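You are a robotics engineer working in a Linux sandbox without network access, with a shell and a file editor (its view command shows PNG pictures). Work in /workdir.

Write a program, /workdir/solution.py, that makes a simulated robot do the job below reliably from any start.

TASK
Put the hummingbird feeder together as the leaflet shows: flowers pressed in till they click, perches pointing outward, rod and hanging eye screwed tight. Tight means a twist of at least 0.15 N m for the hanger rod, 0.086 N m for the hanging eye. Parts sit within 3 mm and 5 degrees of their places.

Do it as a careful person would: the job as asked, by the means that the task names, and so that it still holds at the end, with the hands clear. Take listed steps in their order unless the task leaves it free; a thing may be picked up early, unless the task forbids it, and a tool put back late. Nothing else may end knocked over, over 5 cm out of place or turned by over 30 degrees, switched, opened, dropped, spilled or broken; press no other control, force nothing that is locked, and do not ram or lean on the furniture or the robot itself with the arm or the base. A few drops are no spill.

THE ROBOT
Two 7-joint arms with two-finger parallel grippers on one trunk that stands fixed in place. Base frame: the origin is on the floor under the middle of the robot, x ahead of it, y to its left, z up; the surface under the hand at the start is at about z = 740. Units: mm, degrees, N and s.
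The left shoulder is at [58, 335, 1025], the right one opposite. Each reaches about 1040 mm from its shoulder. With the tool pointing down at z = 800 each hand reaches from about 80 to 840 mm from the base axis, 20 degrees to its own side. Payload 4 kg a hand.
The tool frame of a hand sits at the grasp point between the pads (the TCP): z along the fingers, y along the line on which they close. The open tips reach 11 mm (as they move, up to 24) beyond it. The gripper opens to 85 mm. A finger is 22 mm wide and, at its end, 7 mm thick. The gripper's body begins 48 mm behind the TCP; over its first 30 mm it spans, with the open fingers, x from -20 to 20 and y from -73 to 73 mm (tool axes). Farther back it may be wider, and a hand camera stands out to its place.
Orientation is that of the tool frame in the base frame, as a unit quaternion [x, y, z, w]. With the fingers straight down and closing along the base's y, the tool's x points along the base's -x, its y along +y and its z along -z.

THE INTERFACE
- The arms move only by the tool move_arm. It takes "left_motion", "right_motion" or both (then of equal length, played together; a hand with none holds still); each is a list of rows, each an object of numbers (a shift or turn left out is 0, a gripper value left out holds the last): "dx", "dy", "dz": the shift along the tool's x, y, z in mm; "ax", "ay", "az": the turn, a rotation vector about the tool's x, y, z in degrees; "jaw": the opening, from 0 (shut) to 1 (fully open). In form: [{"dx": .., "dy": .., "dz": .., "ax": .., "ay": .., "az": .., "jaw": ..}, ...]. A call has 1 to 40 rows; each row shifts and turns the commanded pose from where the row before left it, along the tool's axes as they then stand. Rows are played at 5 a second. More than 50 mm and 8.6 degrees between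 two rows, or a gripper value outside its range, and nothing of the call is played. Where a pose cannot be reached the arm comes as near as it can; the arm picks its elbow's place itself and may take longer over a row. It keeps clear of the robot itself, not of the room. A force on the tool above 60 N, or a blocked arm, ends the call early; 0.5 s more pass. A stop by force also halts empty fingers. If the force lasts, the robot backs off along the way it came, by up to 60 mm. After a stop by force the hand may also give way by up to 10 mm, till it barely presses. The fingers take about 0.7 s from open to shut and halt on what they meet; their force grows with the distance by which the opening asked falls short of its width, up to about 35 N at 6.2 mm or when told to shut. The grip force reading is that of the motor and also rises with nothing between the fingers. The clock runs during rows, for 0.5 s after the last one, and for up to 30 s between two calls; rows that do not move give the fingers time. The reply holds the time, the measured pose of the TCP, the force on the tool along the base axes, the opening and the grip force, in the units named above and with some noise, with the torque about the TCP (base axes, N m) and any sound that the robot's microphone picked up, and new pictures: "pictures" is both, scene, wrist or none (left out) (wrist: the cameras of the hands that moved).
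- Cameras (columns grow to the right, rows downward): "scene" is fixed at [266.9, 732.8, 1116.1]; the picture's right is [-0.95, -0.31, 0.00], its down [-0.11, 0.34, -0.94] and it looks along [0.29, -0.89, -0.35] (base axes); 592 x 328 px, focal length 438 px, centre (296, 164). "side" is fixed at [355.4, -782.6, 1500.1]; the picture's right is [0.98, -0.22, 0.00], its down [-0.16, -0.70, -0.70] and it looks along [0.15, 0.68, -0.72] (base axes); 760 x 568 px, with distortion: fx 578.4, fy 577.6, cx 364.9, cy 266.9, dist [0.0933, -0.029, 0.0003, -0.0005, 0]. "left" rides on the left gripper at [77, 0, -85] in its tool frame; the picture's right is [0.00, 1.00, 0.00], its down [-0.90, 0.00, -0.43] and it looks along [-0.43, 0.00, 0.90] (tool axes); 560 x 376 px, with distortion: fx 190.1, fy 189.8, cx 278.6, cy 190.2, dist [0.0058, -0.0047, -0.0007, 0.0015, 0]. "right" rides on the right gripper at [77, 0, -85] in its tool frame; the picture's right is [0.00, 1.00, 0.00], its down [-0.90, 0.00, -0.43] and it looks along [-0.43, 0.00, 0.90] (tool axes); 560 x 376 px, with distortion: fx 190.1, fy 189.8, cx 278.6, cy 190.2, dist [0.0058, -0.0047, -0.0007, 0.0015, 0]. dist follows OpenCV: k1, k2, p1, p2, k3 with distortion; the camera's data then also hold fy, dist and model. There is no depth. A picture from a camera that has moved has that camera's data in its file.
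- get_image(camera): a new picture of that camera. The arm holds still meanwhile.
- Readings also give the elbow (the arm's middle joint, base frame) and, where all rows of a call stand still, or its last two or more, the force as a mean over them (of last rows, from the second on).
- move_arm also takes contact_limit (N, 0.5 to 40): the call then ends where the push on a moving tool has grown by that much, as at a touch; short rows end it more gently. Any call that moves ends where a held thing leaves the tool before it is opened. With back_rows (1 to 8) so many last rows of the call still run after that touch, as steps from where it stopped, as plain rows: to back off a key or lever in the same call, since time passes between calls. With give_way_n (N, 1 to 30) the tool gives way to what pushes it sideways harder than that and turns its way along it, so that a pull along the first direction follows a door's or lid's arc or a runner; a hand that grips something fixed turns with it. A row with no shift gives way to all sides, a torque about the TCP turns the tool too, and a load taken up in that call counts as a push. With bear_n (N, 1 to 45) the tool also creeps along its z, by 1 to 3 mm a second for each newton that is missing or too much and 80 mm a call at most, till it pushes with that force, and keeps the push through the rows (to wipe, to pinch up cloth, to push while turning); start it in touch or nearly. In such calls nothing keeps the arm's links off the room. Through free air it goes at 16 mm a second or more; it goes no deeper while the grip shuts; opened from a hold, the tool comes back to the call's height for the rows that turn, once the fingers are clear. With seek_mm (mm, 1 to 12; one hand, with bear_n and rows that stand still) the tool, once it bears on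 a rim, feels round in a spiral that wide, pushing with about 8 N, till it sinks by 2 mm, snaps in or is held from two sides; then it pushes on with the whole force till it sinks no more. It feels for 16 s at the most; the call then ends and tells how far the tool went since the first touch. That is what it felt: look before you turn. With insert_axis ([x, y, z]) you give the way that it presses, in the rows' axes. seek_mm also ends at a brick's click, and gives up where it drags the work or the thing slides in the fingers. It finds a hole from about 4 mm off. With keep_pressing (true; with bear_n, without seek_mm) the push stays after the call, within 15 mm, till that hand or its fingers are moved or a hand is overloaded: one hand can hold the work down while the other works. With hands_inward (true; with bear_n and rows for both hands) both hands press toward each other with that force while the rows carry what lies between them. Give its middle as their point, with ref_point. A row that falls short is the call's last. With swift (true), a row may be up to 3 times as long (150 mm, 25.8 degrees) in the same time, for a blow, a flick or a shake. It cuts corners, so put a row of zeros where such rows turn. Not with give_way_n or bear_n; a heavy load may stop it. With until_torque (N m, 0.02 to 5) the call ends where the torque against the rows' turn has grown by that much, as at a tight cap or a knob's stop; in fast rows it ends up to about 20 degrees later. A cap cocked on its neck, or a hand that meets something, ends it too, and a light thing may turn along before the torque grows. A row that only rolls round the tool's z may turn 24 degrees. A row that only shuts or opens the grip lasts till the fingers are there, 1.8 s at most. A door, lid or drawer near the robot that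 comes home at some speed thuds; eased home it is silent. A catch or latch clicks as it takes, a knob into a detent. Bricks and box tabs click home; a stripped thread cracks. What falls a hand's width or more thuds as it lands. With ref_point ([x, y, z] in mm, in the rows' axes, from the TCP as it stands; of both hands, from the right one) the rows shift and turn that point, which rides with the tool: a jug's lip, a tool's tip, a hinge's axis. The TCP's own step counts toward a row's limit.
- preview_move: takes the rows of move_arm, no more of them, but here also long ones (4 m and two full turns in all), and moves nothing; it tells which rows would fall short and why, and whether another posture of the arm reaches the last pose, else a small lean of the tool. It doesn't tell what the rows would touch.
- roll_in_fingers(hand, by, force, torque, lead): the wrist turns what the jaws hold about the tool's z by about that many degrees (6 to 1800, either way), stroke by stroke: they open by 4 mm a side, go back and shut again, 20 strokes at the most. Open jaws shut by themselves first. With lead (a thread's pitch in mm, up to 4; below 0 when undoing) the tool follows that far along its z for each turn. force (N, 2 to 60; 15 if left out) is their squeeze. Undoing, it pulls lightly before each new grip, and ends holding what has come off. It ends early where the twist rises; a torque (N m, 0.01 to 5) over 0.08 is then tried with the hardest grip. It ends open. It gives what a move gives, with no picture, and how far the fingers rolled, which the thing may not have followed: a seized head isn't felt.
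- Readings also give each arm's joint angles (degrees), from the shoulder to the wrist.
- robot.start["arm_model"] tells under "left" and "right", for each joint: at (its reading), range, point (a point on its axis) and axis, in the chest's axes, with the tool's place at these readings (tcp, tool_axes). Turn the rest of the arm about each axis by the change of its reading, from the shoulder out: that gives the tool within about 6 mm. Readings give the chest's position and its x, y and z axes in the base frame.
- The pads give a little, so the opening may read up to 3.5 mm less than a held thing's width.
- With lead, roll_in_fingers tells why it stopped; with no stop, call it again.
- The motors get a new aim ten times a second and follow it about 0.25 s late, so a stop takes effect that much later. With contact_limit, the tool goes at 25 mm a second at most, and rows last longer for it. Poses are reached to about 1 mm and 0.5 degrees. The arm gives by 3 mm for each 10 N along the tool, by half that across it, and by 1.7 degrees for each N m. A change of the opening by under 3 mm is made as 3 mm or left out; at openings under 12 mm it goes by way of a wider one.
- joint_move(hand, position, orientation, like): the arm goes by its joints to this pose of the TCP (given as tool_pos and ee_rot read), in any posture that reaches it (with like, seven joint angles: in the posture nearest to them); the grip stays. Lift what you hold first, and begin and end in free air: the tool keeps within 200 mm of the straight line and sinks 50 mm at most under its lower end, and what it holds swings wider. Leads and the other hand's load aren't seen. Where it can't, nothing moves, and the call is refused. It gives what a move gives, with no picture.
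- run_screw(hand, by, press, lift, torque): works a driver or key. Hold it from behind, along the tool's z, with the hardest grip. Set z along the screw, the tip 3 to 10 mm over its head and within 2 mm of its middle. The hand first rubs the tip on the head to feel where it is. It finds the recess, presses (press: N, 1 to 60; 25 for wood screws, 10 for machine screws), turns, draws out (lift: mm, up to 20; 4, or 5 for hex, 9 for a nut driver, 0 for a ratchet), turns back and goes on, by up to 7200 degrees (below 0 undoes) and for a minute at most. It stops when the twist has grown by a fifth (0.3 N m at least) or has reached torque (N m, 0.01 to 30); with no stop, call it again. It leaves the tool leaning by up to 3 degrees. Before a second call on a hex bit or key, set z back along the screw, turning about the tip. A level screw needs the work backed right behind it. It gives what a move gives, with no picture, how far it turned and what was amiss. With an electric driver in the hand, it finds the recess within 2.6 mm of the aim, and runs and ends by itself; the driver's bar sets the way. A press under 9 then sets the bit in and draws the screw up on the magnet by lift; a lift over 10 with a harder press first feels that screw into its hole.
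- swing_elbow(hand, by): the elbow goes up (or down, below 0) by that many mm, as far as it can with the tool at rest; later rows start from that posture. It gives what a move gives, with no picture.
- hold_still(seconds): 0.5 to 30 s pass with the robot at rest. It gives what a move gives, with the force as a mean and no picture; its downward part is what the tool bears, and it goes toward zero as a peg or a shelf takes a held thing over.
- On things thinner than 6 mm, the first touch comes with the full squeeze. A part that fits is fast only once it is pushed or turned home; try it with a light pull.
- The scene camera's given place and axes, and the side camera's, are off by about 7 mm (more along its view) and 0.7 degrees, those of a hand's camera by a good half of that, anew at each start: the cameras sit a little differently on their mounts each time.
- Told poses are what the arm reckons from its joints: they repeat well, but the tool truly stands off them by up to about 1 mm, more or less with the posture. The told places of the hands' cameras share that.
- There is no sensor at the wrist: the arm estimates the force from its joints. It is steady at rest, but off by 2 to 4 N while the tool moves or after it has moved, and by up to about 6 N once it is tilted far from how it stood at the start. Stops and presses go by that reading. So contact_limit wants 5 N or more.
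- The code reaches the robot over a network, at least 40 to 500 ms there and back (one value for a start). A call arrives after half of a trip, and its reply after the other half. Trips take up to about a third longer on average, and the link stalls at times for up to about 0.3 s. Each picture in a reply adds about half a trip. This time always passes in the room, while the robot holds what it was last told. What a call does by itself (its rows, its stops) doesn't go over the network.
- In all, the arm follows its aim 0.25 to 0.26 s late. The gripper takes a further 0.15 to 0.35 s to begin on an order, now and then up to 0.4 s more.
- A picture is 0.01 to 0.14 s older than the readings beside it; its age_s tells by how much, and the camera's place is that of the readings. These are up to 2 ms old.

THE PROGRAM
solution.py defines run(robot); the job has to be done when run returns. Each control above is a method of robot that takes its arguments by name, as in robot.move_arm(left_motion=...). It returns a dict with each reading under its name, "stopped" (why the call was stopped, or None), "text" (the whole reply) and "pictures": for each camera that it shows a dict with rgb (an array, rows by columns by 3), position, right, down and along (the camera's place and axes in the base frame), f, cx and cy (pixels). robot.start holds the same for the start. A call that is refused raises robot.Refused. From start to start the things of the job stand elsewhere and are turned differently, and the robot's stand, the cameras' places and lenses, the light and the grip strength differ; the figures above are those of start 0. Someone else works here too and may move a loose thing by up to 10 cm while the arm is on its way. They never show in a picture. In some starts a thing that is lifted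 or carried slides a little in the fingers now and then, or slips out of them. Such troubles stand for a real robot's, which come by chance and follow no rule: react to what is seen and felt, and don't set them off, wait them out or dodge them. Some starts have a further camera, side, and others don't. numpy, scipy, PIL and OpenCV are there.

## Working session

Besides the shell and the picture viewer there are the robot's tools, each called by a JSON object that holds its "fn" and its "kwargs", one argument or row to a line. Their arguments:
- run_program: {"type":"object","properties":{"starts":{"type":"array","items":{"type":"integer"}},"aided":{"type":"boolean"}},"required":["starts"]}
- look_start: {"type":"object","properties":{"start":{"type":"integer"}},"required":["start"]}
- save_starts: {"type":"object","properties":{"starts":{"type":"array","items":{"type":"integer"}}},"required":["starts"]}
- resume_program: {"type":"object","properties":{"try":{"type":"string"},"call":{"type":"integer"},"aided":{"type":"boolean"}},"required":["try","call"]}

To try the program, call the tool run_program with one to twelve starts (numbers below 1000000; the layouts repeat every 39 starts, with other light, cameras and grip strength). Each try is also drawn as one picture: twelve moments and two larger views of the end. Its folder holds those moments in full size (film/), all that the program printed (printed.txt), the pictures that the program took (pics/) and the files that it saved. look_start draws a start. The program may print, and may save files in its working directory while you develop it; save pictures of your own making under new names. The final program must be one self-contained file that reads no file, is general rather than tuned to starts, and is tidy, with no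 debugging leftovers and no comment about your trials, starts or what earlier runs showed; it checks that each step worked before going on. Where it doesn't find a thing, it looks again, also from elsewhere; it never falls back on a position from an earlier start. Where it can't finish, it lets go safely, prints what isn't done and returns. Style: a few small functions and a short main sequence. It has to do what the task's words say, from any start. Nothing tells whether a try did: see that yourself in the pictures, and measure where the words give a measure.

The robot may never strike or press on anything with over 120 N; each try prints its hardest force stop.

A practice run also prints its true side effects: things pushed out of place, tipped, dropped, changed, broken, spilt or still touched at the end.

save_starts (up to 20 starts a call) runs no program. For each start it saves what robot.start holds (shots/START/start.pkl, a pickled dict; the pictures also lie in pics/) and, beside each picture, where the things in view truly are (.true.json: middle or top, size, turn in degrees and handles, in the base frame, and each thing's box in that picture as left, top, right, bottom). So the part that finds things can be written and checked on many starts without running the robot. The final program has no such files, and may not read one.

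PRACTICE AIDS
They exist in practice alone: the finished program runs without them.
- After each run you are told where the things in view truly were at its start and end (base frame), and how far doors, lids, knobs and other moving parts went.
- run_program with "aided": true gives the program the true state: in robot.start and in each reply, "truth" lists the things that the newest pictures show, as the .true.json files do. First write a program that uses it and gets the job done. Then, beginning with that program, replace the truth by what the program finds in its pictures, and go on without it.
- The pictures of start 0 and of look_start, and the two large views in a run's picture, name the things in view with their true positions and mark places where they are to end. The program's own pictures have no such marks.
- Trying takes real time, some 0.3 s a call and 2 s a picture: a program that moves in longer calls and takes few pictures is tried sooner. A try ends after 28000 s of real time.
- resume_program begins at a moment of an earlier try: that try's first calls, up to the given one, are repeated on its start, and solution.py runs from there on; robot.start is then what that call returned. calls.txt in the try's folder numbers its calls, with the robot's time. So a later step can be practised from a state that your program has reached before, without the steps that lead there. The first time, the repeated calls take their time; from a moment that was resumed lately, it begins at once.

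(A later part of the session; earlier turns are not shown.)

```bash
cd /workdir && sed -n 1,480p act.py
```

```text
from see import *  #DBG
from dbg import log, truths  #DBG

# ---------------------------------------------------------------- room to move

def filled(pieces, spacing):
    """Points that fill convex pieces."""
    points = [np.concatenate(pieces)]
    for piece in pieces:
        corners = piece[::len(piece) // 32 + 1]
        share = np.linspace(0, 1, int(np.ptp(piece, axis=0).max() / spacing) + 2)[:, None, None, None]
        points.append((corners[:, None] * share + corners * (1 - share)).reshape(-1, 3))
    points = np.concatenate(points)
    return points[np.unique(points // spacing, axis=0, return_index=True)[1]]


@lru_cache(None)
def hand_shape(*gaps):
    """Points of the finger ends and of the rest of the hand, at these openings."""
    pieces = [gripper_pieces(gap) for gap in gaps]
    ends = [piece for each in pieces for piece in (each[0], each[4])]
    rest = [piece for each in pieces for piece in each[1:4] + each[5:-1]]
    rest += [lathe((46, -85), (46, -360), sides=12), box((30, 102), (-24, 24), (-125, -72)),
             box((0, 90), (-48, 48), (-215, -140))]
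    return np.r_[np.concatenate(ends), filled(ends, 4)], filled(rest, 11)


class Terrain:
    """Height maps of things on the table, in which they are grown by 0, 2, 6, 12 and 24 mm."""

    def __init__(self, things):
        heights, self.maps = np.full((900, 650), TABLE, np.float32), []
        for piece in sorted((piece for thing in things for piece in thing.pieces), key=lambda piece: piece[:, 2].max()):
            cv2.fillConvexPoly(heights, cv2.convexHull(self.cells(piece)), piece[:, 2].max())
        for size in (1, 3, 5, 7, 13):
            heights = cv2.dilate(heights, cv2.getStructuringElement(cv2.MORPH_ELLIPSE, (size, size)))
            self.maps.append(heights)

    @staticmethod
    def cells(points):
        return np.int32(np.clip(points[:, :2] / 2 + (0.5, 450.5), 0, (649, 899)))

    def depths(self, points):
        """How far points reach down into each map."""
        u, v = self.cells(points).T
        return np.array([(heights[v, u] - points[:, 2]).max() for heights in self.maps])

    def crowding(self, tool, hold):
        """A cost for how close the hand comes to things; infinite if it would touch them."""
        ends, rest = (self.depths(apply(tool, points)) for points in hand_shape(hold.width, hold.gap))
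        hits = (ends > -0.8) | (rest[[2, 2, 3, 4, 4]] > -5)
        return np.inf if hits[0] else hits[1:] @ (30, 4, 2, 1)

    def cheapest(self, tools, costs, hold, limit):
        """The least cost under a limit among tool poses once crowding is added, and its index."""
        lowest = (tools[:, 2, :3] @ hand_shape(hold.width, hold.gap)[0].T).min(1) + tools[:, 2, 3]
        costs, index = np.where(lowest < TABLE + 0.8, np.inf, costs), None
        for k in np.argsort(costs):
            if costs[k] >= limit:
                break
            cost = costs[k] + self.crowding(tools[k], hold)
            if cost < limit:
                limit, index = cost, k
        return limit, index


def open_ground(things, places):
    """How far each place is from the nearest thing."""
    points = np.concatenate([apply(thing.frame, filled(thing.part.pieces, 10)) for thing in things])
    return KDTree(points[:, :2]).query(places[:, :2])[0]


# ---------------------------------------------------------------- the hands

DOWN = np.diag([-1.0, 1.0, -1.0])
ROW = ('dx', 'dy', 'dz', 'ax', 'ay', 'az')
WRIST, FOREARM, UPPER_ARM = 309.5, 314.0, 421.0
EASY_POSTURE = [0, 30, -30, 85, 20, 80, 0]


def lean(tools):
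    return np.degrees(np.arccos(np.clip(-tools[..., 2, 2], -1, 1)))


class Hand:
    """One arm. `aim` is its commanded pose, `tool` the measured one, `goal` where it was last sent,
    `load` what it holds, and `shunned` the goals at which something went wrong."""

    def __init__(self, robot, name):
        self.robot, self.name, self.side = robot, name, 1 if name == 'left' else -1
        self.shoulder = np.add(robot.start['chest position'], robot.start['arm_model'][name]['point'][1])
        self.mount, self.load, self.heard, self.shunned = np.eye(4), None, '', []
        self.read(robot.start)
        self.aim, self.goal, self.first_view = self.tool, self.tool, self.view()

    def read(self, reply):
        self.reply, self.gap, self.joints = reply, reply[self.name + '_finger_gap'], reply[self.name + '_joint angles']
        self.tool = pose(reply[self.name + '_tool_pos'], Rotation.from_quat(reply[self.name + '_ee_rot']).as_matrix())
        self.heard += str(reply.get('heard', ''))

    def command(self, control, **arguments):
        try:
            self.read(control(**arguments))
        except self.robot.Refused as refusal:
            raise Trouble(refusal) from refusal

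    def view(self):
        return View(self.reply['pictures'][self.name], self.mount, self.gap)

    def arm(self, tools):
        """The line from the shoulder to the wrist."""
        return tools[..., :3, 3] - WRIST * tools[..., :3, 2] - self.shoulder

    def roll(self, tools):
        """How far the tool is turned from having its camera toward the shoulder, the way the wrist can."""
        x, z = tools[..., :3, 0], tools[..., :3, 2]
        facing = heading(z * x[..., 2:] / (z[..., 2:] - 1.000001) - x)
        return (self.side * (facing - heading(self.arm(tools))) + 10) % 360 - 10

    def stance(self, place, roll, slant=(0, 0)):
        """The tool pose at a place with this roll, leaning by the rotation vector `slant`."""
        frame = twist(np.r_[place, slant, 0])
        return frame @ pose(axes=rot('z', heading(self.arm(frame @ pose(axes=DOWN))) + self.side * roll) @ DOWN)

    def strain(self, tools):
        """A cost for how awkward tool poses are; infinite where they are out of reach."""
        arm = self.arm(tools)
        span, wrist = norm(arm, axis=-1), arm + self.shoulder
        pitch = np.arcsin(arm[..., 2] / span) - np.arccos(np.clip(
            (span ** 2 + FOREARM ** 2 - UPPER_ARM ** 2) / (2 * FOREARM * span), -1, 1))
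        ahead = (arm[..., :2] * tools[..., :2, 2]).sum(-1) / norm(arm[..., :2], axis=-1)
        bend = np.degrees(np.arccos(np.clip(np.cos(pitch) * ahead + np.sin(pitch) * tools[..., 2, 2], -1, 1)))
        skew = np.degrees(abs(tools[..., 2, 1]))
        slack = np.min([(720 - span) / 40, (span - 290) / 60, (105 - bend) / 15, (bend - 12) / 20,
                        (168 - 0.7 * lean(tools) - abs(self.roll(tools) - 180)) / 25, (64 - lean(tools)) / 5,
                        (wrist[..., 0] - 200) / 50, (wrist[..., 1] * self.side + 300) / 50, 20 - skew], axis=0)
        failures = sum((norm(off[..., :3, 3], axis=-1) < 80) & (abs(off[..., :3, :3]).max((-2, -1)) < 0.4)
                       for off in (tools - failed for failed in self.shunned))
        cost = 2 * np.maximum(1 - slack, 0) + 0.06 * lean(tools) + 0.15 * skew + 7 * failures
        return np.where(slack < 0, np.inf, cost)

    def within_reach(self, tool):
        """The pose, moved level toward or away from the shoulder as far as the arm needs."""
        arm = self.arm(tool)
        level = np.clip(norm(arm[:2]), *np.sqrt(np.maximum(np.square([285, 724]) - arm[2] ** 2, 200 ** 2)))
        return shifted(tool, arm * (1, 1, 0) * (level / norm(arm[:2]) - 1))

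    def between(self, start, goal, step=44, turn=7.6):
        """The poses of the rows that lead from one pose to another."""
        ends = [np.r_[tool[:3, 3], self.roll(tool), np.cross(-UP, tool[:3, 2])[:2]
                      * lean(tool) / max(norm(tool[:2, 2]), 1e-9)] for tool in (start, goal)]
        count = int(max(norm(goal[:3, 3] - start[:3, 3]) / step, abs(ends[1][3] - ends[0][3]) / turn)) + 1
        while True:
            way = [self.within_reach(self.stance(s[:3], s[3], s[4:])) for s in np.linspace(*ends, count + 1)[1:]]
            steps = np.array([untwist(inverse(a) @ b) for a, b in zip([start] + way, way)])
            if count > 99 or np.all(norm(steps.reshape(-1, 2, 3), axis=2) / (step, turn) < 1.1):
                return way
            count += 1

    def play(self, rows, look=False, **options):
        """Run rows; tells whether a touch ended them."""
        for k in range(0, len(rows), 40):
            if look and k + 40 >= len(rows):
                options['pictures'] = 'wrist'
            self.command(self.robot.move_arm, **{self.name + '_motion': rows[k:k + 40]}, **options)
            for row in rows[k:k + 40]:
                self.aim = self.aim @ twist([row.get(key, 0) for key in ROW])
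            error, stopped = untwist(inverse(self.aim) @ self.tool), self.reply['stopped']
            log(self, 'play', len(rows), options, error)  #DBG
            if 'bear_n' in options and not stopped:
                self.aim = self.tool @ pose((0, 0, 0.3 * max(self.reply[self.name + '_force'][2], 0)))
            elif stopped or norm(error) > 2:
                self.aim = self.tool
            else:
                self.aim = self.aim @ twist(0.3 * error)
            if stopped and 'left the tool' in stopped:
                self.load, self.goal = None, pose()
                raise Trouble('a part slipped out of the fingers')
            if stopped and 'contact_limit' in options:
                return True
            if stopped or 'out of reach' in self.reply['text'] and not look:
                raise Trouble(stopped or 'a pose was out of reach')
        return False

    def go(self, *goals, gap=None, **options):
        """Move through poses, pausing at each; an empty hand moves faster."""
        options.setdefault('swift', not self.load and 'contact_limit' not in options)
        way, self.goal = [self.aim], goals[-1]
        for goal in goals:
            if norm(untwist(inverse(way[-1]) @ goal)) > 0.3:
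                way += self.between(way[-1], goal, *(70, 16) * options['swift'])
                way += way[-1:]
        rows = [dict(zip(ROW, untwist(inverse(a) @ b).tolist())) for a, b in zip(way, way[1:])] + [{}]
        if gap is not None:
            rows[0]['jaw'] = gap / 85
        return self.play(rows, **options)

    def settle(self):
        """Undo awkward postures: a wrist at the end of its roll, a shoulder or wrist bent backward, a low elbow."""
        log(self, 'joints', self.joints, self.reply[self.name + '_elbow'])  #DBG
        if abs(self.joints[6]) > 170:  # at the end of its roll the arm cannot even rise
            self.play([{'az': -self.side * self.joints[6] / 12}], look=True)
        if lean(self.aim) < 10 and (self.joints[1] < -12 or self.joints[5] < 0):
            self.go(at_least(self.aim, 1070))
            tool = self.stance(self.aim[:3, 3], 180)
            with suppress(Trouble):
                self.command(self.robot.joint_move, hand=self.name, position=tool[:3, 3].tolist(), like=EASY_POSTURE,
                             orientation=Rotation.from_matrix(tool[:3, :3]).as_quat().tolist())
            self.aim = self.tool
            log(self, 'unflipped', self.joints, self.reply['text'][:300])  #DBG
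        axis, elbow = self.arm(self.tool) / norm(self.arm(self.tool)), self.reply[self.name + '_elbow'] - self.shoulder
        elbow -= axis * (elbow @ axis)
        sag = norm(elbow) * norm(axis[:2]) - elbow[2]
        if lean(self.aim) < 10 and sag > 130 and self.aim[2, 3] > 880:
            self.command(self.robot.swing_elbow, hand=self.name, by=sag - 40)
            log(self, 'swung', sag, self.joints)  #DBG

    def lower(self, goal):
        """Move gently until a touch; tells how far above the goal the tool stays."""
        self.go(goal, contact_limit=6)
        return self.tool[2, 3] - goal[2, 3]

    def jaws(self, gap):
        self.play([{'jaw': gap / 85}])

    def lift_off(self, force, gap):
        """Take a push away, open the fingers and rise clear, however far the arm had given."""
        self.play([{'dz': -0.3 * force}, {}])
        self.jaws(gap)
        self.go(raised(self.aim, 6 + force / 2))


# ---------------------------------------------------------------- planning

# The openings on a part and clear of it, the point gripped, its pose in the tool frame, and a cost for insecurity.
Hold = namedtuple('Hold', 'width gap point frame cost')
# A pose for a part, with the cost of going on from there. `lean` limits the tool's lean, and `roll` is
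# the wrist's roll from the middle of its range with which a part that is screwed on has to arrive.
Goal = namedtuple('Goal', 'frame cost seat lean roll', defaults=(0, None, 64, np.nan))
Plan = namedtuple('Plan', 'cost hand thing hold start goal')


@lru_cache(None)
def holds(part):
    """The ways to hold a part in which the hand touches it only where it is meant to."""
    body, found = filled(part.pieces, 2 + part.radius // 20), []
    for grip in part.grips:
        tip, point = tip_reach(grip.width), np.array([grip.ahead, 0, grip.height])
        for yaw, tilt, depth, side in product(grip.yaws, grip.leans, grip.depths, (0, -4, 4, -7, 7)):
            axes = rot('z', yaw) @ rot('y', tilt) @ DOWN
            frame = inverse(pose(point - axes @ (side, 0, tip - depth), axes))
            x, y, z = apply(frame, body).T
            beside = abs(y) - grip.width / 2
            fingers = (abs(x) < 12) & (z < tip + 1) & (beside > 0.7) & ((beside < 22) | (z < tip - 34))
            if (tilt or not side) and not np.any(fingers | (abs(x) < 22) & (z < -46)):
                cost = 0.08 * side ** 2 + 0.5 * (grip.depths[0] - depth) + grip.ahead
                found.append(Hold(grip.width, grip.width + part.play, point, frame, cost))
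    return found


def plan(hand, thing, terrain, goals):
    """The cheapest way for a hand to take a thing to one of the goals."""
    options, now = holds(thing.part), hand.roll(hand.aim)
    rolls_along = thing.part is EYE and not upright(thing.frame)  # closing fingers take its ring at any spin
    starts = thing.frame @ (SPINS if rolls_along else thing.part.spins)
    grasps = inverse([hold.frame for hold in options])[:, None]
    picks = starts @ grasps
    taking = (hand.strain(picks) + 0.004 * abs(hand.roll(picks) - now) + norm(thing.middle - hand.aim[:3, 3]) / 200
              + [[hold.cost] for hold in options])
    usable = np.flatnonzero(taking.min(1) < np.inf)
    frames, costs, _, leans, rolls = zip(*goals)
    puts = np.array(frames) @ grasps[usable]
    roll = hand.roll(puts)
    putting = (np.where(lean(puts) > leans, np.inf, hand.strain(puts)) + costs
               + np.where(np.isnan(rolls), 0.003 * abs(roll - now), 0.2 * abs((roll - 180) * hand.side - rolls)))
    least, chosen = taking[usable].min(1) + putting.min(1), Plan(np.inf, hand, thing, None, None, None)
    for k, (narrower, risk) in product(np.argsort(least), ((0, 0), (6, 18))):
        if least[k] >= chosen.cost:
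            break
        hold = options[usable[k]]._replace(gap=options[usable[k]].gap - narrower)
        take, i = terrain.cheapest(picks[usable[k]], taking[usable[k]] + risk, hold, chosen.cost - putting[k].min())
        put, j = terrain.cheapest(puts[k], putting[k], hold, chosen.cost - take if i is not None else 0)
        if j is not None:
            chosen = Plan(take + put, hand, thing, hold, starts[i], goals[j])
    return chosen


# ---------------------------------------------------------------- the bench

# A step of the leaflet. Seats are poses on the cover. Coming down, the part meets the feeder `entry`
# above its seat and comes to rest `proud` above it.
Step = namedtuple('Step', 'part seats entry proud finish lean roll', defaults=(36, np.nan))
Load = namedtuple('Load', 'part frame origin')
UNDER_COVER = pose((0, 0, -29))


class Bench:
    """What stands on the table, and the moves that keep clear of it."""

    def __init__(self, robot):
        self.hands = [Hand(robot, 'left'), Hand(robot, 'right')]
        self.hand = self.hands[1]
        self.fixed, self.loose, self.mounted = [], [], []
        self.feeder, self.edge, self.searches = pose(), 0, 0

    def built(self):
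        return [Thing(part, self.feeder @ seat) for part, seat in self.mounted]

    def known(self):
        return self.fixed + self.built()

    def found(self, part):
        """The loose things that look like a part, the likeliest first."""
        return ranked(thing for thing in self.loose if thing.part is part)

    def things(self, without=None):
        return self.known() + [thing for thing in self.loose if thing is not without]

    def taken(self, part):
        """The seats that hold a part of this kind."""
        return [seat for other, seat in self.mounted if other is part]

    def use(self, hand):
        if hand is not self.hand:
            self.park()
        self.hand = hand

    def park(self):
        self.travel(self.hand.stance((380, 480 * self.hand.side, 990), 110))
        self.hand.settle()

    def headroom(self, tools, gap=None):
        """For each of these poses, the height at which the hand and its load pass all things."""
        hand, terrain = self.hand, Terrain(self.things())
        body = np.concatenate(hand_shape(round(hand.gap), round(gap or hand.gap)))
        if hand.load:
            body = np.r_[body, apply(hand.load.frame, filled(hand.load.part.pieces, 8))]
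        return np.array([tool[2, 3] + terrain.depths(apply(tool, body))[-1] + 18 for tool in tools])

    def travel(self, goal, **options):
        """Go up as far as needed, across, and down to the goal."""
        hand = self.hand
        hand.settle()
        way, corners = [hand.aim] + hand.between(hand.aim, goal, 20, 7), [hand.aim]
        heights = np.maximum.accumulate(self.headroom(way, options.get('gap')))
        low = np.maximum(heights + 15, hand.aim[2, 3])
        k = np.argmax((heights[-1] - low - 20).clip(0) * np.arange(len(way)))
        if k and hand.load and hand.load.part in (FLOWER, WASHER, EYE):  # what can roll away is carried low
            corners = [raised(tool, low[k] - tool[2, 3]) for tool in (way[0], way[k])]
        hand.go(*corners, at_least(corners[-1], heights[-1]), at_least(goal, heights[-1]), goal, **options)

    def look(self, tool, **options):
        """A view from the nearest free pose above this one."""
        tool = self.hand.within_reach(tool)
        self.travel(at_least(tool, *self.headroom([tool], options.get('gap'))), look=True, **options)
        return self.hand.view()

    def viewpoint(self, thing, axes):
        """The tool pose with these axes from which the camera sees a thing clear of the fingers."""
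        radius = thing.part.radius
        return pose(thing.middle - axes @ (35 + 0.3 * radius, 0, 50 + radius + thing.part.middle[2]), axes)

    def sweep(self, inner=520, outer=690, roll=15):
        """Views of the whole table from both hands."""
        views = {}
        for hand in self.hands:
            self.use(hand)
            stances = [hand.stance((inner, 120 * hand.side, 920), roll + 95 * k) for k in range(4)]
            stances += [hand.stance((outer, 400 * hand.side, 930), 200, (0, -10)),
                        hand.stance((380, 480 * hand.side, 990), 110)]
            views[hand] = [self.look(stance, gap=85) for stance in stances]
        return views

    def survey(self):
        """Calibrate the cameras and find everything on the table."""
        for hand in self.hands:  # away from the ends of the wrists' range
            hand.play([{'az': -hand.side * hand.joints[6] / 8}] * 3)
        views = {hand: views + [hand.first_view] for hand, views in self.sweep().items()}
        every = sum(views.values(), [])
        self.fixed = [Thing(LEAFLET, find_leaflet(every))]
        for hand in self.hands:
            hand.mount = calibrate(views[hand], self.fixed)
            log(hand, 'mount', untwist(hand.mount))  #DBG
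        self.fixed, self.edge = [Thing(LEAFLET, find_leaflet(every))], find_edge(every)
        self.fixed += ranked(gather(every, (RACK,), self.fixed))[:1]
        self.loose = []
        self.notice(every)

    def notice(self, views, sought=None):
        """Bring the loose things up to date where these views show them well."""
        shown = [thing for thing in self.loose if thing is sought or any(
            view.past(self.known(), thing.middle).shows(thing.part, thing.frame) > 0.8
            for view in views if view.range(thing.frame) < 330)]
        self.loose = [thing for thing in self.loose if thing not in shown]
        parts = [part for part in LOOSE if len(self.taken(part)) < (4 if part in (FLOWER, PERCH) else 1)]
        self.loose += gather(views, parts, self.things(), shown)
        log(self.hand, 'notice', [thing for thing in self.loose if thing not in shown], self.fixed)  #DBG

    def base(self):
        """The part that shows where the feeder stands, and its seat."""
        return self.mounted[min(1, len(self.mounted) - 1)]

    def refit(self, view):
        """Measure where the feeder stands, by its cover and flowers or else its bowl; tells how far it has moved."""
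        load, feeder = self.hand.load, self.feeder
        if load:
            view = view.without(load.part.pieces, self.hand.tool @ load.frame)
        for spans in ((12, 8, 5), (6, 4, 3), (2, 1.5)):
            sightings, seats, behind = [], [], view
            for part, seat in self.mounted[:0:-1] or self.mounted:
                if part in (BOWL, COVER, FLOWER):
                    sightings.append((behind, part))
                    seats.append(seat)
                behind = behind.without(part.pieces, feeder @ seat)
            spread = (8, 8, 0, 0, 0, 5 * (len(self.mounted) > 1))
            x, support = fit(sightings, lambda x, k: feeder @ twist(x) @ seats[k], spread, spans)
            feeder = feeder @ twist(x)
        log(self.hand, 'refit', untwist(inverse(self.feeder) @ feeder), support[-1], feeder[:2, 3], heading(feeder[:3, 0]), truths(self.hand))  #DBG
        if support[-1] < 0.65:
            if view.shows(sightings[-1][1], self.feeder @ seats[-1]) < 0.15:  # the hand hides it
                return 0
            raise Trouble('the feeder is not where it stood')
        moved, self.feeder = apart(feeder, self.feeder), feeder
        return moved

    def sits(self, thing, seat):
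        """Whether a thing is on a seat, if not yet home."""
        off = inverse(self.feeder @ seat) @ thing.frame
        return norm(off[:2, 3]) < 3.5 and abs(off[2, 3]) < 7 and upright(off) and (
            thing.part is not PERCH or abs(heading(off[:3, 0])) < 8)

    def overhangs(self, thing):
        """Whether the cover hides too much of a thing to tell how it lies."""
        x, y, z = apply(inverse(self.feeder), thing.middle)
        return len(self.mounted) > 1 and z < 0 and np.hypot(x, y) < 95

    def spin(self, view):
        """By how much the tabs have turned since the feeder was measured, within a quarter turn."""
        tabs = np.concatenate(fourfold(box((84, 90, 95), (-6, 0, 6), [11])))
        hit = 2 * np.int32(view.mask('red') | view.mask('green')) - 1
        return max(range(-45, 45), key=lambda yaw: view.sample(hit, apply(self.feeder, tabs @ rot('z', yaw).T)).sum())

    def find_feeder(self, views):
        """Find the feeder in views from afar, in case it has been moved."""
        part, seat = self.base()
        rivals = [Thing(part, self.feeder @ seat)]
        views = [view.without(LEAFLET.pieces, self.fixed[0].frame) for view in views]
        for view in views:
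            labels = view.patches(part.colour)
            for label in np.flatnonzero(np.bincount(labels.ravel())[1:] > 800) + 1:
                rivals += guesses(view, part, np.argwhere(labels == label)[:, ::-1], rivals[0].frame[2, 3])
        found = best(confirm(views, rival) for rival in rivals if on_table(rival.middle))
        log(self.hand, 'find feeder', found, rivals[0])  #DBG
        if found.score > 0.35:
            frame = max(found.frame @ part.spins, key=lambda frame: frame[:3, 0] @ self.feeder[:3, 0])
            self.feeder = pose((*frame[:2, 3], self.feeder[2, 3]), frame[:3, :3])

    def look_around(self, *places):
        """Look over places from above and take in what has changed."""
        hand = self.hand
        roll = np.clip(hand.roll(hand.aim), 75, 285)
        views = [self.look(hand.stance((*place[:2], 940), roll + turn) @ pose((-50, 0, 0)), gap=85)
                 for place in places for turn in (-50, 50)]
        if self.mounted:
            self.find_feeder(views)
        self.notice(views)

    def search(self):
        """Look over the whole table again, from other places than before."""
        self.searches += 1
        views = sum(self.sweep(*((400, 600, 50), (590, 720, 30))[self.searches % 2]).values(), [])
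        if self.mounted:
            self.find_feeder(views)
        self.loose = []
        self.notice(views)

    def free_goals(self, part, rest, onward=None):
        """Goals on free ground in easy reach at which a part rests this way, to be taken `onward` from there."""
        places, found = box(range(self.edge + 100, 700, 20), range(-460, 461, 20), [TABLE]), []
        room, terrain = np.minimum(open_ground(self.things(), places) - part.radius, 110), Terrain(self.things())
```

```bash
cd /workdir && sed -n 481,950p act.py
```

```text
        for hand in self.hands:
            place = places[np.argmax(room - 0.25 * abs(norm((places - hand.shoulder)[:, :2], axis=1) - 490)
                                     - 0.1 * abs(places[:, 1] - 150 * hand.side))]
            for yaw in part.yaws[::2] if upright(rest) else range(0, 360, 30):
                stop = Thing(part, part.lying(rot('z', yaw) @ rest, place))
                cost = 6 + min(plan(other, stop, terrain, onward).cost for other in self.hands) if onward else 0
                found += [Goal(stop.frame @ spin, cost) for spin in (part.spins if upright(rest) else [np.eye(4)])]
        return found

    def best_plan(self, things, goals):
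        """The best plan for one of these things; those that lie in the feeder's way come first."""
        terrains = {thing: Terrain([other for other in self.things() if apart(other.frame, thing.frame) > 1])
                    for thing in things}
        return min((plan(hand, thing, terrains[thing], goals) for hand in self.hands for thing in things),
                   key=lambda choice: choice.cost + 0.3 * min(apart(choice.thing.frame, self.feeder), 170))

    def choose(self, wanted, goals):
        """A plan for a wanted thing: straight to a goal, or else by way of standing or lying on free ground."""
        things = [thing for thing in wanted() if not self.overhangs(thing)]
        if not things:
            return None
        rests = [*things[0].part.rests[:2], things[0].frame[:3, :3]]
        for enough in (15, 45, 45, np.inf):
            choice = self.best_plan(things, goals)
            if choice.cost < enough:
                return choice
            if rests:
                goals = goals + self.free_goals(things[0].part, rests.pop(0), goals)

    def inspect(self, choice):
        """Look at a thing from aside, from both sides if it may be lying, and then the way it is to be taken."""
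        hand, thing = self.hand, choice.thing
        tool = self.viewpoint(thing, (choice.start @ inverse(choice.hold.frame))[:3, :3])
        above = self.viewpoint(thing, hand.stance(thing.middle, hand.roll(tool))[:3, :3])
        side = np.sign((hand.aim - above)[:3, 3] @ above[:3, 1] or 1)
        asides = (120, -120) if thing.part is FLOWER or not upright(thing.frame) else [80]
        stances = [above @ pose((0, side * aside, -10)) for aside in asides]
        stances = [shifted(stance, (max(0, 230 - stance[0, 3]), 0, 0)) for stance in stances] + [tool]
        views = [self.look(stance, gap=choice.hold.gap) for stance in stances]
        self.notice(views[::-1], thing)

    def approach(self, wanted, goals):
        """Look at a wanted thing from close by until a plan for it stands; None if there is none."""
        looked, searched = None, False
        for _ in range(6):
            choice = self.choose(wanted, goals)
            log(self.hand, 'plan', choice)  #DBG
            if not choice and searched:
                return None
            if not choice:
                self.search()
                searched = True
            elif (looked is not None and choice.hand is self.hand and choice.thing.score > 0.48
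                  and norm(choice.thing.middle - looked) < 25):
                return choice
            else:
                self.use(choice.hand)
                self.inspect(choice)
                looked = choice.thing.middle
        return None

    def pick(self, choice):
        hand, part, width = self.hand, choice.thing.part, choice.hold.width
        tool = choice.start @ inverse(choice.hold.frame)
        depth = apply(choice.start, part.points)[:, 2].max() - apply(tool, hand_shape(width)[0])[:, 2].min()
        self.travel(raised(tool, depth + 5), gap=choice.hold.gap)
        if hand.lower(tool) > 2.5:
            raise Trouble(f'the fingers met something beside the {part.name}')
        frame = inverse(hand.tool) @ choice.start
        frame = shifted(frame, (0, -apply(frame, choice.hold.point)[1], 0))
        hand.jaws(0)
        if not (2 if part is EYE else max(width - 4.5, 2)) < hand.gap < width + 2.5:
            raise Trouble(f'the fingers missed the {part.name}')
        hand.load = Load(part, frame, choice.start)

    def release(self, play=12):
        self.hand.jaws(min(85, self.hand.gap + play))
        self.hand.load = None

    def put_down(self, frame):
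        """Set the load down on the table."""
        hand, part = self.hand, self.hand.load.part
        tool = frame @ inverse(hand.load.frame)
        self.travel(raised(tool, 10))
        hand.lower(raised(tool, -1.5))
        self.release(part.play)
        self.loose.append(Thing(part, frame))

    def let_go(self):
        """Put back what the hand holds, or failing that set it down where it is, and open the hand."""
        hand = self.hand
        if not hand.load:
            return self.release()
        try:
            self.put_down(hand.load.origin)
        except Trouble:
            if hand.load:
                hand.go(raised(hand.aim, TABLE - hand.aim[2, 3]), contact_limit=12)
                self.release()
            raise

    def persist(self, action, *arguments, attempts=10):
        """Do an action; after trouble, see how things stand and try it again."""
        for attempt in range(attempts):
            try:
                if attempt:
                    place = self.hand.aim[:3, 3]
                    self.let_go()
                    self.look_around(place)
                return action(self, *arguments)
            except (Trouble, ValueError) as trouble:  # a fit with nothing to go by raises ValueError
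                log(self.hand, 'TROUBLE', trouble, '' if isinstance(trouble, Trouble) else __import__('traceback').format_exc())  #DBG
                self.hand.shunned.append(self.hand.goal)
                if attempt + 1 == attempts:
                    raise Trouble(trouble) from trouble
                print(f'Trying again: {trouble}.')


# ---------------------------------------------------------------- the steps

STROKE = 225  # degrees of screwing with one grip
TRIALS = [0 * UP] + [rot('z', 30 * k) @ (2.2 + 2 * (k % 2), 0, 0) for k in (*range(0, 12, 2), *range(1, 12, 2))]


def best_site(bench, here, things):
    """Where both hands reach the feeder, clear of things and of the edge, and how much better that is than here."""
    places = np.r_[[here], box(range(max(340, bench.edge + 100), 620, 10), range(-200, 201, 10), [TABLE])]
    room = np.min([open_ground([thing], places) + {COVER: 50, LEAFLET: -15}.get(thing.part, 0) for thing in things], 0)
    spans = np.array([norm((places - hand.shoulder)[:, :2], axis=1) for hand in bench.hands])
    merit = (np.minimum(room, 140) - np.maximum(spans.max(0) - 610, 0) - 0.02 * norm(places - here, axis=1)
             - 0.3 * np.maximum(bench.edge + 200 - places[:, 0], 0))
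    log(bench.hand, 'site', places[0], merit[0], places[merit.argmax()], merit.max())  #DBG
    return [Goal(pose(places[merit.argmax()]) @ spin) for spin in SPINS], merit.max() - merit[0]


def move_feeder(bench):
    """Carry the feeder by its top to other free ground."""
    bowl, mounted = Thing(BOWL, bench.feeder @ UNDER_COVER), bench.mounted
    pieces = [apply(inverse(bowl.frame), piece) for thing in bench.built() for piece in thing.pieces]
    grip = Grip(max(piece[:, 2].max() for piece in pieces) - 3, 6, [4], range(0, 360, 30), [0])
    whole = Thing(Part('feeder', 'red', pieces, [grip], fold=1), bowl.frame)
    choice = bench.best_plan([whole], best_site(bench, bowl.frame[:3, 3], [bowl] + bench.fixed + bench.loose)[0])
    log(bench.hand, 'move feeder', choice)  #DBG
    if choice.hold:
        bench.use(choice.hand)
        bench.refit(bench.look(whole.frame @ inverse(choice.hold.frame) @ pose((0, 0, -25)), gap=38))
        bench.pick(choice._replace(start=bench.feeder @ UNDER_COVER))
        bench.mounted = []
        try:
            bench.put_down(choice.goal.frame)
        finally:
            bench.mounted = mounted
        bench.feeder = bench.loose.pop().frame @ inverse(UNDER_COVER)
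        bench.look_around(bowl.middle)


def fetch(bench, wanted, goals):
    """Get one of the things that `wanted()` lists into the hand, so that it can be brought to one of the goals.
    Tells which goal, or None if there is no way."""
    for _ in range(6):
        choice = bench.approach(wanted, goals)
        if not choice:
            return None
        bench.pick(choice)
        bench.loose.remove(choice.thing)
        if any(choice.goal is goal for goal in goals):
            return choice.goal
        bench.put_down(choice.goal.frame)
    raise Trouble(f'the {choice.thing.part.name} would not stand up')


def move_loose(bench, thing, goals):
    """Move a loose thing to one of the goals on the table, if there is a way."""
    def same():
        return sorted(bench.found(thing.part), key=lambda seen: apart(seen.frame, thing.frame))[:1]

    goal = fetch(bench, same, goals)
    if goal:
        bench.put_down(goal.frame)


def make_way(bench, part):
    """Move away what is nearest to a part that cannot be taken; the feeder may hide one that is not seen."""
    nearest = bench.built()[0]
    for stuck in bench.found(part)[:1]:
        others = bench.built() + [other for other in bench.loose if other.part is not part and other.score > 0.6]
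        nearest = min(others, key=lambda other: open_ground([other], stuck.middle[None]))
    log(bench.hand, 'make way', bench.found(part), nearest)  #DBG
    if nearest in bench.loose:
        move_loose(bench, nearest, bench.free_goals(nearest.part, nearest.frame[:3, :3]))
    else:
        move_feeder(bench)


def site_bowl(bench):
    """Have the bowl stand where both hands reach it and the feeder has room."""
    for bowl in bench.found(BOWL)[:1]:
        goals, gain = best_site(bench, bowl.frame[:3, 3], bench.things(bowl))
        if gain > 15:
            move_loose(bench, bowl, goals)
    if not bench.found(BOWL):
        bench.search()
        raise Trouble('the bowl was not found')
    bowl = bench.found(BOWL)[0]
    bench.loose.remove(bowl)
    bench.feeder, bench.mounted = bowl.frame @ inverse(UNDER_COVER), [(BOWL, UNDER_COVER)]


def caught(bench):
    """Pull lightly on the rod; tells whether the feeder came along, as it does once the thread has caught."""
    hand, low = bench.hand, bench.hand.aim
    hand.go(raised(low, 16), look=True)
    above = bench.built()[2:] + [Thing(ROD, hand.tool @ hand.load.frame)]
    view = hand.view().without([piece for thing in above for piece in thing.pieces], pose())
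    rise = (refine([view], COVER, raised(bench.feeder, 8), (3, 3, 15, 0, 0, 3))[0] - bench.feeder)[2, 3]
    log(hand, 'caught', rise, truths(hand))  #DBG
    if rise > 8:
        hand.lower(raised(low, -2))
    return rise > 8


def insert(bench, step, seat):
    """Bring the load over its seat and lower it until it rests there, feeling round for the way in."""
    hand, part = bench.hand, step.part

    def tool(height, aside=0):
        return shifted(bench.feeder @ seat @ inverse(hand.load.frame), UP * height + aside)

    lookout = tool(step.entry + 18)
    if part is COVER:  # it hides the bowl from above
        lookout = lookout @ pose((-30, 170 * np.sign((hand.aim - lookout)[:3, 3] @ lookout[:3, 1] or 1), 0))
    view = bench.look(lookout)
    bench.refit(view)
    held = hand.tool @ hand.load.frame  #DBG
    fitted, support = refine([view], part, held, (2, 0, 2, 0, 5, 0), hand.tool[:3, :3], spans=(3, 2, 1.5))  #DBG
    log(hand, 'held', part.name, view.match(part, held), view.match(part, fitted), support, view.shows(part, held), untwist(inverse(hand.tool) @ fitted @ inverse(hand.load.frame)), Thing(part, held).middle, lean(hand.tool))  #DBG
    if part is COVER:
        bench.travel(tool(step.entry + 18))
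    for aside in TRIALS:
        hand.go(at_least(hand.aim, tool(step.entry + 3)[2, 3]), tool(step.entry + 3, aside))
        if part is PERCH:  # the feeder would tip before a miss is felt
            hand.lower(tool(step.entry - 5, aside))
            hand.play([{}], look=True)
            if bench.refit(hand.view()) > 2.5:
                break
        hand.lower(tool(0.5 if part is PERCH else -4, aside))
        height = (hand.tool - tool(0))[2, 3]
        log(hand, 'inserted', part.name, height, aside)  #DBG
        if height < -2.8:
            break
        if height < step.proud + 2.5 or 'snap' in hand.heard or part is ROD and caught(bench):
            hand.load = None
            return
    raise Trouble(f'the {part.name} did not go in')


def landed(bench, step, seat):
    """Whether a part that has slipped out of the fingers fell straight onto its seat, seen from aside and above."""
    hand, guess = bench.hand, Thing(step.part, raised(bench.feeder @ seat, step.proud))
    if hand.load or apart(hand.tool, guess.frame) > 40:
        return False
    above = hand.stance(apply(bench.feeder, UP * 260), 180)
    bench.release()
    hand.go(at_least(hand.aim, above[2, 3]))
    views = [bench.look(above @ pose((-30, aside * hand.side, 0)), gap=85) for aside in (-190, 0)]
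    thing = confirm([view.past(bench.built(), guess.middle, step.part.colour) for view in views], guess)
    log(hand, 'landed', thing, untwist(inverse(guess.frame) @ thing.frame), [(view.past(bench.built(), guess.middle, step.part.colour).shows(step.part, guess.frame), view.past(bench.built(), guess.middle, step.part.colour).match(step.part, thing.frame)) for view in views])  #DBG
    return thing.score > 0.4 and bench.sits(thing, seat)


def leave(bench, seat):
    bench.release()


def press_flower(bench, seat):
    """Push the flower home with the shut finger tips."""
    hand = bench.hand
    bench.release()
    top = hand.stance(apply(bench.feeder @ seat, UP * (19.8 + tip_reach(0))), hand.roll(hand.aim))
    bench.travel(raised(top, 6))
    hand.jaws(0)
    for force in (25, 38):
        hand.play([{}] * 7, bear_n=force)
        height = (hand.tool - top)[2, 3]
        hand.go(raised(top, 6 + force / 4))
        log(hand, 'pressed', height, hand.heard)  #DBG
        if -3 < height < (2 if 'snap' in hand.heard else 0.7):
            return
    raise Trouble('a flower did not click')


def check_perch(bench, seat):
    bench.release()
    view = bench.look(bench.viewpoint(Thing(PERCH, bench.feeder @ seat), bench.hand.aim[:3, :3]))
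    bench.refit(view)
    perch = confirm([view], Thing(PERCH, bench.feeder @ seat))
    log(bench.hand, 'perch', untwist(inverse(bench.feeder @ seat) @ perch.frame), perch.score)  #DBG
    if perch.score < 0.35 or not bench.sits(perch, seat):
        raise Trouble('a perch does not sit on its peg')


def screwing(degrees):
    """Rows that screw in, slowly lest a jolt swing the perches."""
    return [{'az': 45 / 7}] * (degrees * 7 // 45) + [{}]


def stroke(hand, degrees, force):
    """Screw in while pressing, and let go; tells the tool's height under the push."""
    hand.play([{}] * 3, bear_n=force)
    hand.play(screwing(degrees))
    height = hand.tool[2, 3]
    hand.lift_off(force, 38)
    return height


def turn_back(bench, height, degrees):
    """Centre the open fingers on the feeder, ready for a stroke; tells how far the feeder has turned."""
    hand = bench.hand
    tool = hand.stance(apply(bench.feeder, UP * height), 180 + hand.side * degrees / 2)
    if apart(hand.aim, tool) > 8:
        bench.travel(tool, gap=38)
    hand.go(tool, look=True)
    view = hand.view()
    spin = bench.spin(view)
    bench.feeder = bench.feeder @ pose(axes=rot('z', spin))
    bench.refit(view)
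    hand.go(pose(apply(bench.feeder, UP * (height - 2)), hand.aim[:3, :3]))
    return spin


def screw_rod(bench, seat):
    """Turn the rod by its collar with the palm on its top until it sinks no more, then hard."""
    hand, palm, heights = bench.hand, seat[2, 3] + 128.5 - 48, [20] * 3
    if hand.gap < 10:
        stroke(hand, STROKE, 8)
    for _ in range(18):
        spin = turn_back(bench, palm + heights[-1] + 7, STROKE)
        seated = pose(apply(bench.feeder, UP * palm), hand.aim[:3, :3])
        touched = hand.lower(raised(seated, -4)) > 2
        hand.jaws(0)
        if not (touched and 14 < hand.gap < 20):
            raise Trouble('the rod does not stand on the stud')
        if heights[-1] < 1.2 and (abs(spin) > 15 or heights[-3] - heights[-1] < 0.5):
            stroke(hand, 90, 30)
            turn_back(bench, palm + 20, 0)
            return
        heights.append(stroke(hand, STROKE, 14) - seated[2, 3])
        log(hand, 'rod', heights[-1])  #DBG
    raise Trouble('the rod does not screw down')


def turns_along(bench):
    """Screw on by an eighth of a turn; tells whether the whole feeder has turned with the hand."""
    bench.hand.play(screwing(45), look=True)
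    log(bench.hand, 'eye', bench.spin(bench.hand.view()), truths(bench.hand))  #DBG
    return abs(bench.spin(bench.hand.view())) > 14


def screw_eye(bench, seat):
    """Turn the eye until the whole feeder, pressed on the table, turns along."""
    hand, ring = bench.hand, seat[2, 3] + 18 + tip_reach(4.2)
    for degrees in (STROKE, 360 - STROKE) * 8:  # the way back is half a turn, to meet the ring's plane again
        if hand.gap > 10:
            turn_back(bench, ring + 3, degrees)
            hand.jaws(0)
        if not 2 < hand.gap < 10:
            raise Trouble('the eye does not sit on the rod')
        hand.play([{}] * 3, bear_n=10)
        tight = any(turns_along(bench) for _ in range(degrees // 45))
        hand.lift_off(10, 38)
        if tight:
            turn_back(bench, ring + 30, 0)
            return
    raise Trouble('the eye does not screw down')


def swung_perches(bench):
    """The seats of the perches that do not point straight outward, as seen from two sides."""
    seats, swings = bench.taken(PERCH), {}
    for roll in (270, 90) if bench.hand.roll(bench.hand.aim) > 180 else (90, 270):
        view = bench.look(bench.hand.stance(apply(bench.feeder, UP * 200), roll), gap=85)
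        bench.refit(view)
        for k, seat in enumerate(seats):
            frame, support = refine([view], PERCH, bench.feeder @ seat, (3, 3, 0, 0, 0, 10))
            swing = heading((inverse(bench.feeder @ seat) @ frame)[:3, 0])
            swings[k] = max(swings.get(k, (0, 0)), (support * view.shows(PERCH, frame), swing))
    log(bench.hand, 'swings', *swings.values())  #DBG
    if min(swings.values())[0] < 0.4:
        raise Trouble('a perch was not seen on its peg')
    return [seats[k] for k, (_, swing) in swings.items() if abs(swing) > 3.5]


def square_perches(bench):
    """Check that the perches still point outward, and pinch those square that have swung."""
    seats = swung_perches(bench)
    for seat in seats:
        perch = Thing(PERCH, bench.feeder @ seat)
        choice = bench.best_plan([perch], [Goal(perch.frame)])
        if choice.hold:
            bench.use(choice.hand)
            bench.refit(bench.look(bench.viewpoint(perch, (perch.frame @ inverse(choice.hold.frame))[:3, :3])))
            bench.pick(choice._replace(start=bench.feeder @ seat))
            bench.release()
    if seats and swung_perches(bench):
        raise Trouble('a perch does not point outward')


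def mount(bench, step):
    """Put one part on its seat, unless it is there already, and finish it off."""
    part = step.part
    seats = [seat for seat in step.seats if not any(seat is other for other in bench.taken(part))]
    there = [(thing, seat) for thing in bench.found(part) for seat in seats if bench.sits(thing, seat)]
    if there:
        thing, seat = there[0]
        bench.loose.remove(thing)
    else:
        feeder, spins = bench.feeder, part.spins if part is PERCH else SPINS
        goal = fetch(bench, lambda: bench.found(part)[:len(seats)],
                     [Goal(feeder @ seat @ spin, 0, seat, step.lean, step.roll) for seat in seats for spin in spins])
        if not goal:
            make_way(bench, part)
            raise Trouble(f'found no way to take the {part.name}')
        seat, spun, bench.hand.heard = goal.seat, inverse(feeder) @ goal.frame, ''
        try:
            insert(bench, step, spun)
        except Trouble:
            if not landed(bench, step, spun):
                raise
        if part is COVER:
            bench.feeder = bench.feeder @ spun
    bench.mounted.append((part, seat))
    try:
        bench.persist(step.finish, seat, attempts=4 if part in (ROD, EYE) else 1)
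    except Trouble:
        bench.mounted.pop()
        bench.loose.append(Thing(part, raised(bench.feeder @ seat, step.proud / 2)))
        raise


def around(place, count=1):
    return [pose(axes=rot('z', 90 * k)) @ pose(place) for k in range(count)]


STEPS = (
    Step(COVER, around((0, 0, 0)), 47, 0, leave, 21),
    Step(FLOWER, around((47, 0, 13), 4), 9, 2, press_flower),
    Step(PERCH, around((86.5, 0, 11), 4), 15, 2, check_perch),
    Step(WASHER, around((0, 0, 29)), 18, 0, leave),
    Step(ROD, around((0, 0, 37)), 10, 6, screw_rod, 1, STROKE / 2),
    Step(MOAT, around((0, 0, 127)), 39, 0, leave),
    Step(EYE, around((0, 0, 157)), 9, 3, screw_eye, 1, STROKE / 2),
)


def run(robot):
    bench, todo = Bench(robot), [step for step in STEPS for _ in step.seats]
    try:
        bench.persist(Bench.survey, attempts=2)
        bench.persist(site_bowl)
        while todo:
            bench.persist(mount, todo[0])
            todo.pop(0)
        bench.persist(square_perches, attempts=5)
        print('The feeder is put together.')
    except Trouble as trouble:
        print(f'Not done: {trouble}. Parts left:', ', '.join(step.part.name for step in todo) or 'none')
        with suppress(Trouble):
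            bench.let_go()
    with suppress(Trouble):
        bench.park()
```

```bash
cd /workdir && cat x8.py; cat t20.py; cat rv.py; cat lv.py; cat dbg.py; ls runs | tail -30
```

```text
_insert=insert; _S={}
def insert(bench, step, seat):
    hand=bench.hand
    if step.part in _S['drop']:
        off=_S['drop'].pop(step.part); a=_S['rng'].uniform(0,6.28)
        tool=shifted(bench.feeder @ seat @ inverse(hand.load.frame), UP*(step.entry+18))
        if step.part is not COVER: bench.refit(bench.look(tool))
        tool=shifted(bench.feeder @ seat @ inverse(hand.load.frame), (off*np.cos(a),off*np.sin(a),step.entry+18))
        bench.travel(tool); hand.jaws(hand.gap+12); hand.load=None; hand.goal=pose(); hand.play([{}]*4)
        print('DROP',step.part.name,off,[(t['centre'],t['tilt']) for t in bench.hand.robot.get_image(camera='scene').get('truth',[]) if step.part.name in t['name'] or 'bowl' in t['name']])
        raise Trouble('dropped')
    return _insert(bench, step, seat)
def run(robot):
    rng=_S['rng']=np.random.default_rng(int(abs(sum(robot.start['left_joint angles']))*10))
    _S['drop']={COVER:[0,0,8,20,35,50,70,90,115][rng.integers(9)]}
    bench=Bench(robot)
    try:
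        bench.persist(Bench.survey, attempts=2); bench.persist(site_bowl)
        for step in STEPS[:2]: bench.persist(mount, step, attempts=4)
        print('done')
    except Trouble as t: print('FAILED',t)
from rv import *
from rv import _f
import time
C={'26':('025_start26',(429.4,431.7,433.5),None,(503,-88,749),FLOWER),
'26b':('025_start26',(463.6,465.8,467.7),None,(509,-89,749),FLOWER),
'26c':('025_start26',(451.2,454),None,(509,-89,749),FLOWER),
'28':('025_start28',(519.1,522.1),None,(653,-67,745),PERCH),
'28b':('025_start28',(530.2,532.8,535.4,538.1,543.4,546,549.7,552.3,555.1,557.9,563.4,566),None,(653,-67,745),PERCH),
'18':('025_start18',(290.3,292.9,295.3,298.3,301.2,304),None,(568,345,750),FLOWER),
'23':('025_start23',(400.2,402.9),None,(208,223,750),FLOWER),
'23b':('025_start23',(409.9,412.4,415,417.7,420.9,423.5),None,(208,223,750),FLOWER),
}
def state(run,t):
    """feeder and mounted things at time t from the log"""
    L=[l for l in open(f'runs/{run}/log.txt') if l.startswith('[') and '|' in l[:10] and float(l[1:l.index('|')])<=t]
    m=re.search(r'\] \S+ \[\s*(\S+)\s+(\S+)\s*\] (\S+)',[l for l in L if ' refit ' in l][-1].split('refit')[1])
    F=pose((float(m[1]),float(m[2]),769),rot('z',float(m[3])))
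    K=[Thing(BOWL,F@UNDER_COVER),Thing(COVER,F)]; last=None
    for l in L:
        if ' plan cost' in l and 'seat' in l: last=np.array(re.search(r'-> \[(.*?)\]',l)[1].split(),float)
        for tag,k in ((' pressed ',1),(' perch [',2)):
            if tag in l[:30]:
                s=min(STEPS[k].seats,key=lambda s:norm((F@s)[:3,3]-last)); K.append(Thing(STEPS[k].part,F@s))
    m=re.search(r'leaflet\[(.*?)\] y(\S+)',[l for l in L if ' notice ' in l][-1])
    return F,K+[Thing(LEAFLET,pose(np.array(m[1].split(),float),rot('z',float(m[2]))))]
if __name__=='__main__':
  import sys
  rows=[]
  for name in sys.argv[1:] or C:
    run,ts,_,at,part=C[name]; at=np.array(at,float)
    V=views(run,*ts); F,K=state(run,ts[-1]); t=time.time()
    T=gather(V,[p for p in LOOSE if p.colour==part.colour],K); T=[th for th in T if norm(th.middle-at)<60]
    print(name,round(time.time()-t,1),F[:2,3],_f(T),[th.middle for th in T])
    V=sorted((v for v in V if v.sample(v.free,at)),key=lambda v:v.range(pose(at)))[:4]
    im=overlay(V,T,at,r=50,k=3) if V else np.zeros((300,300,3),np.uint8); rows.append(np.pad(im,((0,0),(0,1200-im.shape[1]),(0,0))))
  rows+=[rows[0]*0]*(len(rows)%2)
  cv2.imwrite('v/m.png',np.hstack([np.vstack(rows[:len(rows)//2]),np.vstack(rows[len(rows)//2:])]))
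"""views of a run by time"""
from act import *
import json,re
from pv import pics
np.set_printoptions(precision=2,suppress=True,linewidth=170)
from dbg import _f
def mounts(run):
    return {l.split()[1]:twist(np.array(re.search(r'mount \[(.*)\]',l)[1].split(),float)) for l in open(f'runs/{run}/log.txt') if ' mount [' in l}
def views(run,*ts):
    P=pics(run); M=mounts(run); out=[]; L=[l for l in open(f'runs/{run}/log.txt') if ' play ' in l[:25] and "'pictures'" in l]
    for t in ts:
        k=min(range(len(P)),key=lambda k:abs(P[k][0]-t)); f=P[k][1]
        p=json.load(open(f[:-4]+'.json')); p['rgb']=cv2.imread(f)[...,::-1]
        out.append(View(p,M[f.split('_')[-1][0]],float(re.search(r'gap=(\S+)',L[k])[1])))
    return out
def overlay(V,things,at=None,r=60,k=3.5):
    ims=[]
    for v in V:
        im=np.uint8(np.clip(v.rgb[...,::-1]*150,0,255)); im=cv2.resize(im,None,fx=k,fy=k,interpolation=cv2.INTER_CUBIC)
        for th in things:
            for p in outline(v,th.part.pieces,th.frame)[1]: cv2.circle(im,(int((p[0]+.5)*k),int((p[1]+.5)*k)),1,(255,255,0),-1)
        R=int(r*k); im=np.pad(im,((R,R),(R,R),(0,0))); p=np.int32(np.clip(v.project(at if at is not None else things[0].middle),0,(559,375))*k)
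        ims.append(im[p[1]:p[1]+2*R,p[0]:p[0]+2*R])
    return np.hstack(ims)
def feeder(x,y,yaw,flowers):
    F=pose((x,y,769),rot('z',yaw))
    return F,[Thing(BOWL,F@UNDER_COVER),Thing(COVER,F)]+[Thing(FLOWER,F@s) for s in STEPS[1].seats if any(norm((F@s)[:2,3]-f)<10 for f in flowers)]
"""lv.py run t0 t1 [all]: compact log between times;  lv.py run: the troubles"""
import sys,re
L=open(f'runs/{sys.argv[1]}/log.txt').read().splitlines()
def t(l): return float(l[1:l.index('|')]) if l.startswith('[') and '|' in l[:10] else -1
def c(l):
    l=re.sub(r'\|\d+\]',']',l); l=re.sub(r' +',' ',l).replace("'swift': False",'').replace("'swift': True",'sw').replace("'pictures': 'wrist'",'pic').replace("'contact_limit'",'cl').replace('[ ','[')
    l=re.sub(r'stopped in row \d+ \(\w+ hand\): the force on the tool changed.*?lies?|stopped in row \d+ \(\w+ hand\): the force on the tool changed by as much as was asked; the commanded pose now l?','TOUCH',l)
    l=re.sub(r' Tz=\S+ q7=\S+','',l); l=re.sub(r'(play \d+ \{.*?\}) \[.*?\]',r'\1',l); l=re.sub(r'\.0\b','',l); l=l.replace('{, ','{').replace(', }','}').replace('{}','')
    return l[:int(sys.argv[5]) if len(sys.argv)>5 else 230]
if len(sys.argv)==2: print(*[c(l) for l in L if 'TROUBLE' in l],sep='\n')
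else:
    for l in L:
        if float(sys.argv[2])<=t(l)<=float(sys.argv[3]) and (len(sys.argv)>4 and re.search(sys.argv[4],l) or len(sys.argv)==4 and ' play ' not in l and ' notice ' not in l): print(c(l))
import numpy as _np, time as _time
_np.set_printoptions(precision=2,suppress=True,linewidth=200)
_T0=_time.time()
def _f(x):
    n=type(x).__name__
    if n=='Thing': return f"{x.part.name}{x.frame[:3,3].round(1)} y{_np.degrees(_np.arctan2(x.frame[1,0],x.frame[0,0])):.0f} t{_np.degrees(_np.arccos(min(1,x.frame[2,2]))):.0f} s{x.score:.2f}"
    if n=='Plan' and not x.hold: return 'no plan'
    if n=='Plan':
        t=x.start@_np.linalg.inv(x.hold.frame); g=x.goal.frame
        return f"cost {x.cost:.1f} {x.hand.name} {_f(x.thing)} w{x.hold.width} hc{x.hold.cost:.1f} lean {_np.degrees(_np.arccos(min(1,-t[2,2]))):.0f} roll {x.hand.roll(t):.0f} -> {g[:3,3].round()} t{_np.degrees(_np.arccos(min(1,g[2,2]))):.0f} {'seat' if x.goal.seat is not None else 'ground'}"
    if isinstance(x,(list,tuple)): return '['+'; '.join(map(_f,x))+']'
    if isinstance(x,float): return f'{x:.2f}'
    return str(x)
def log(h,tag,*a):
    r=h.reply; s=f"[{r['clock']}|{_time.time()-_T0:.0f}] {h.name[0]} {tag} "+' '.join(map(_f,a))
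    if tag=='play':
        s+=f" p={h.tool[:3,3]} roll={h.roll(h.tool):.0f} gap={h.gap} F={r[h.name+'_force']} Tz={r[h.name+'_torque'][2]} q7={r[h.name+'_joint angles'][6]} {r.get('heard') or ''} {(r['stopped'] or '')[:110]}"
        if 'seek_mm' in s or 'short' in r['text']: s+=' TEXT '+' '.join(l for l in r['text'].split('\n') if not l.startswith(('left_','right_','chest','clock')))[:400]
        if r.get('truth') and h.load: s+=' TRUTH '+str([(t['centre'],t['yaw'],t['tilt']) for t in r['truth'] if h.load.part.name in t['name'] and _np.linalg.norm(_np.array(t['centre'])-h.tool[:3,3])<90])
        elif r.get("truth") and "bear_n" in s: s+=" "+truths(h)
    if tag=='plan' and a[0] and a[0].hold and r.get('truth'):
        th=a[0].thing; s+=f' MID {th.middle.round()} TRUTH '+str([(t['centre'],t['yaw'],t['tilt']) for t in r['truth'] if th.part.name in t['name'] and _np.linalg.norm(_np.array(t['centre'])-th.middle)<40])
    open('log.txt','a').write(s+'\n')
def truths(h):
    T=h.reply.get('truth') or []; c=[t for t in T if 'cover' in t['name']]
    if not c: return ''
    c=c[0]; near=[t for t in T if _np.hypot(t['centre'][0]-c['centre'][0],t['centre'][1]-c['centre'][1])<125]
    return f"TRUE cover {c['centre']} y{(c['yaw']-45)%90} t{c['tilt']} perch {[(t['yaw']-c['yaw']+90)%90-45 for t in near if 'perch' in t['name']]} "+' '.join(f"{t['name'].split()[-1]}{t['centre']}y{t['yaw']}" for t in near if t['name'].split()[-1] in('rod','eye'))
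037_start204
037_start205
037_start206
037_start207
037_start208
037_start209
037_start210
037_start211
038_start206
039_start209
040_start200
040_start202
040_start206
040_start207
040_start208
040_start209
040_start57
040_start69
041_start0
041_start1
041_start10
041_start11
041_start2
041_start3
041_start4
041_start5
041_start6
041_start7
041_start8
041_start9
```

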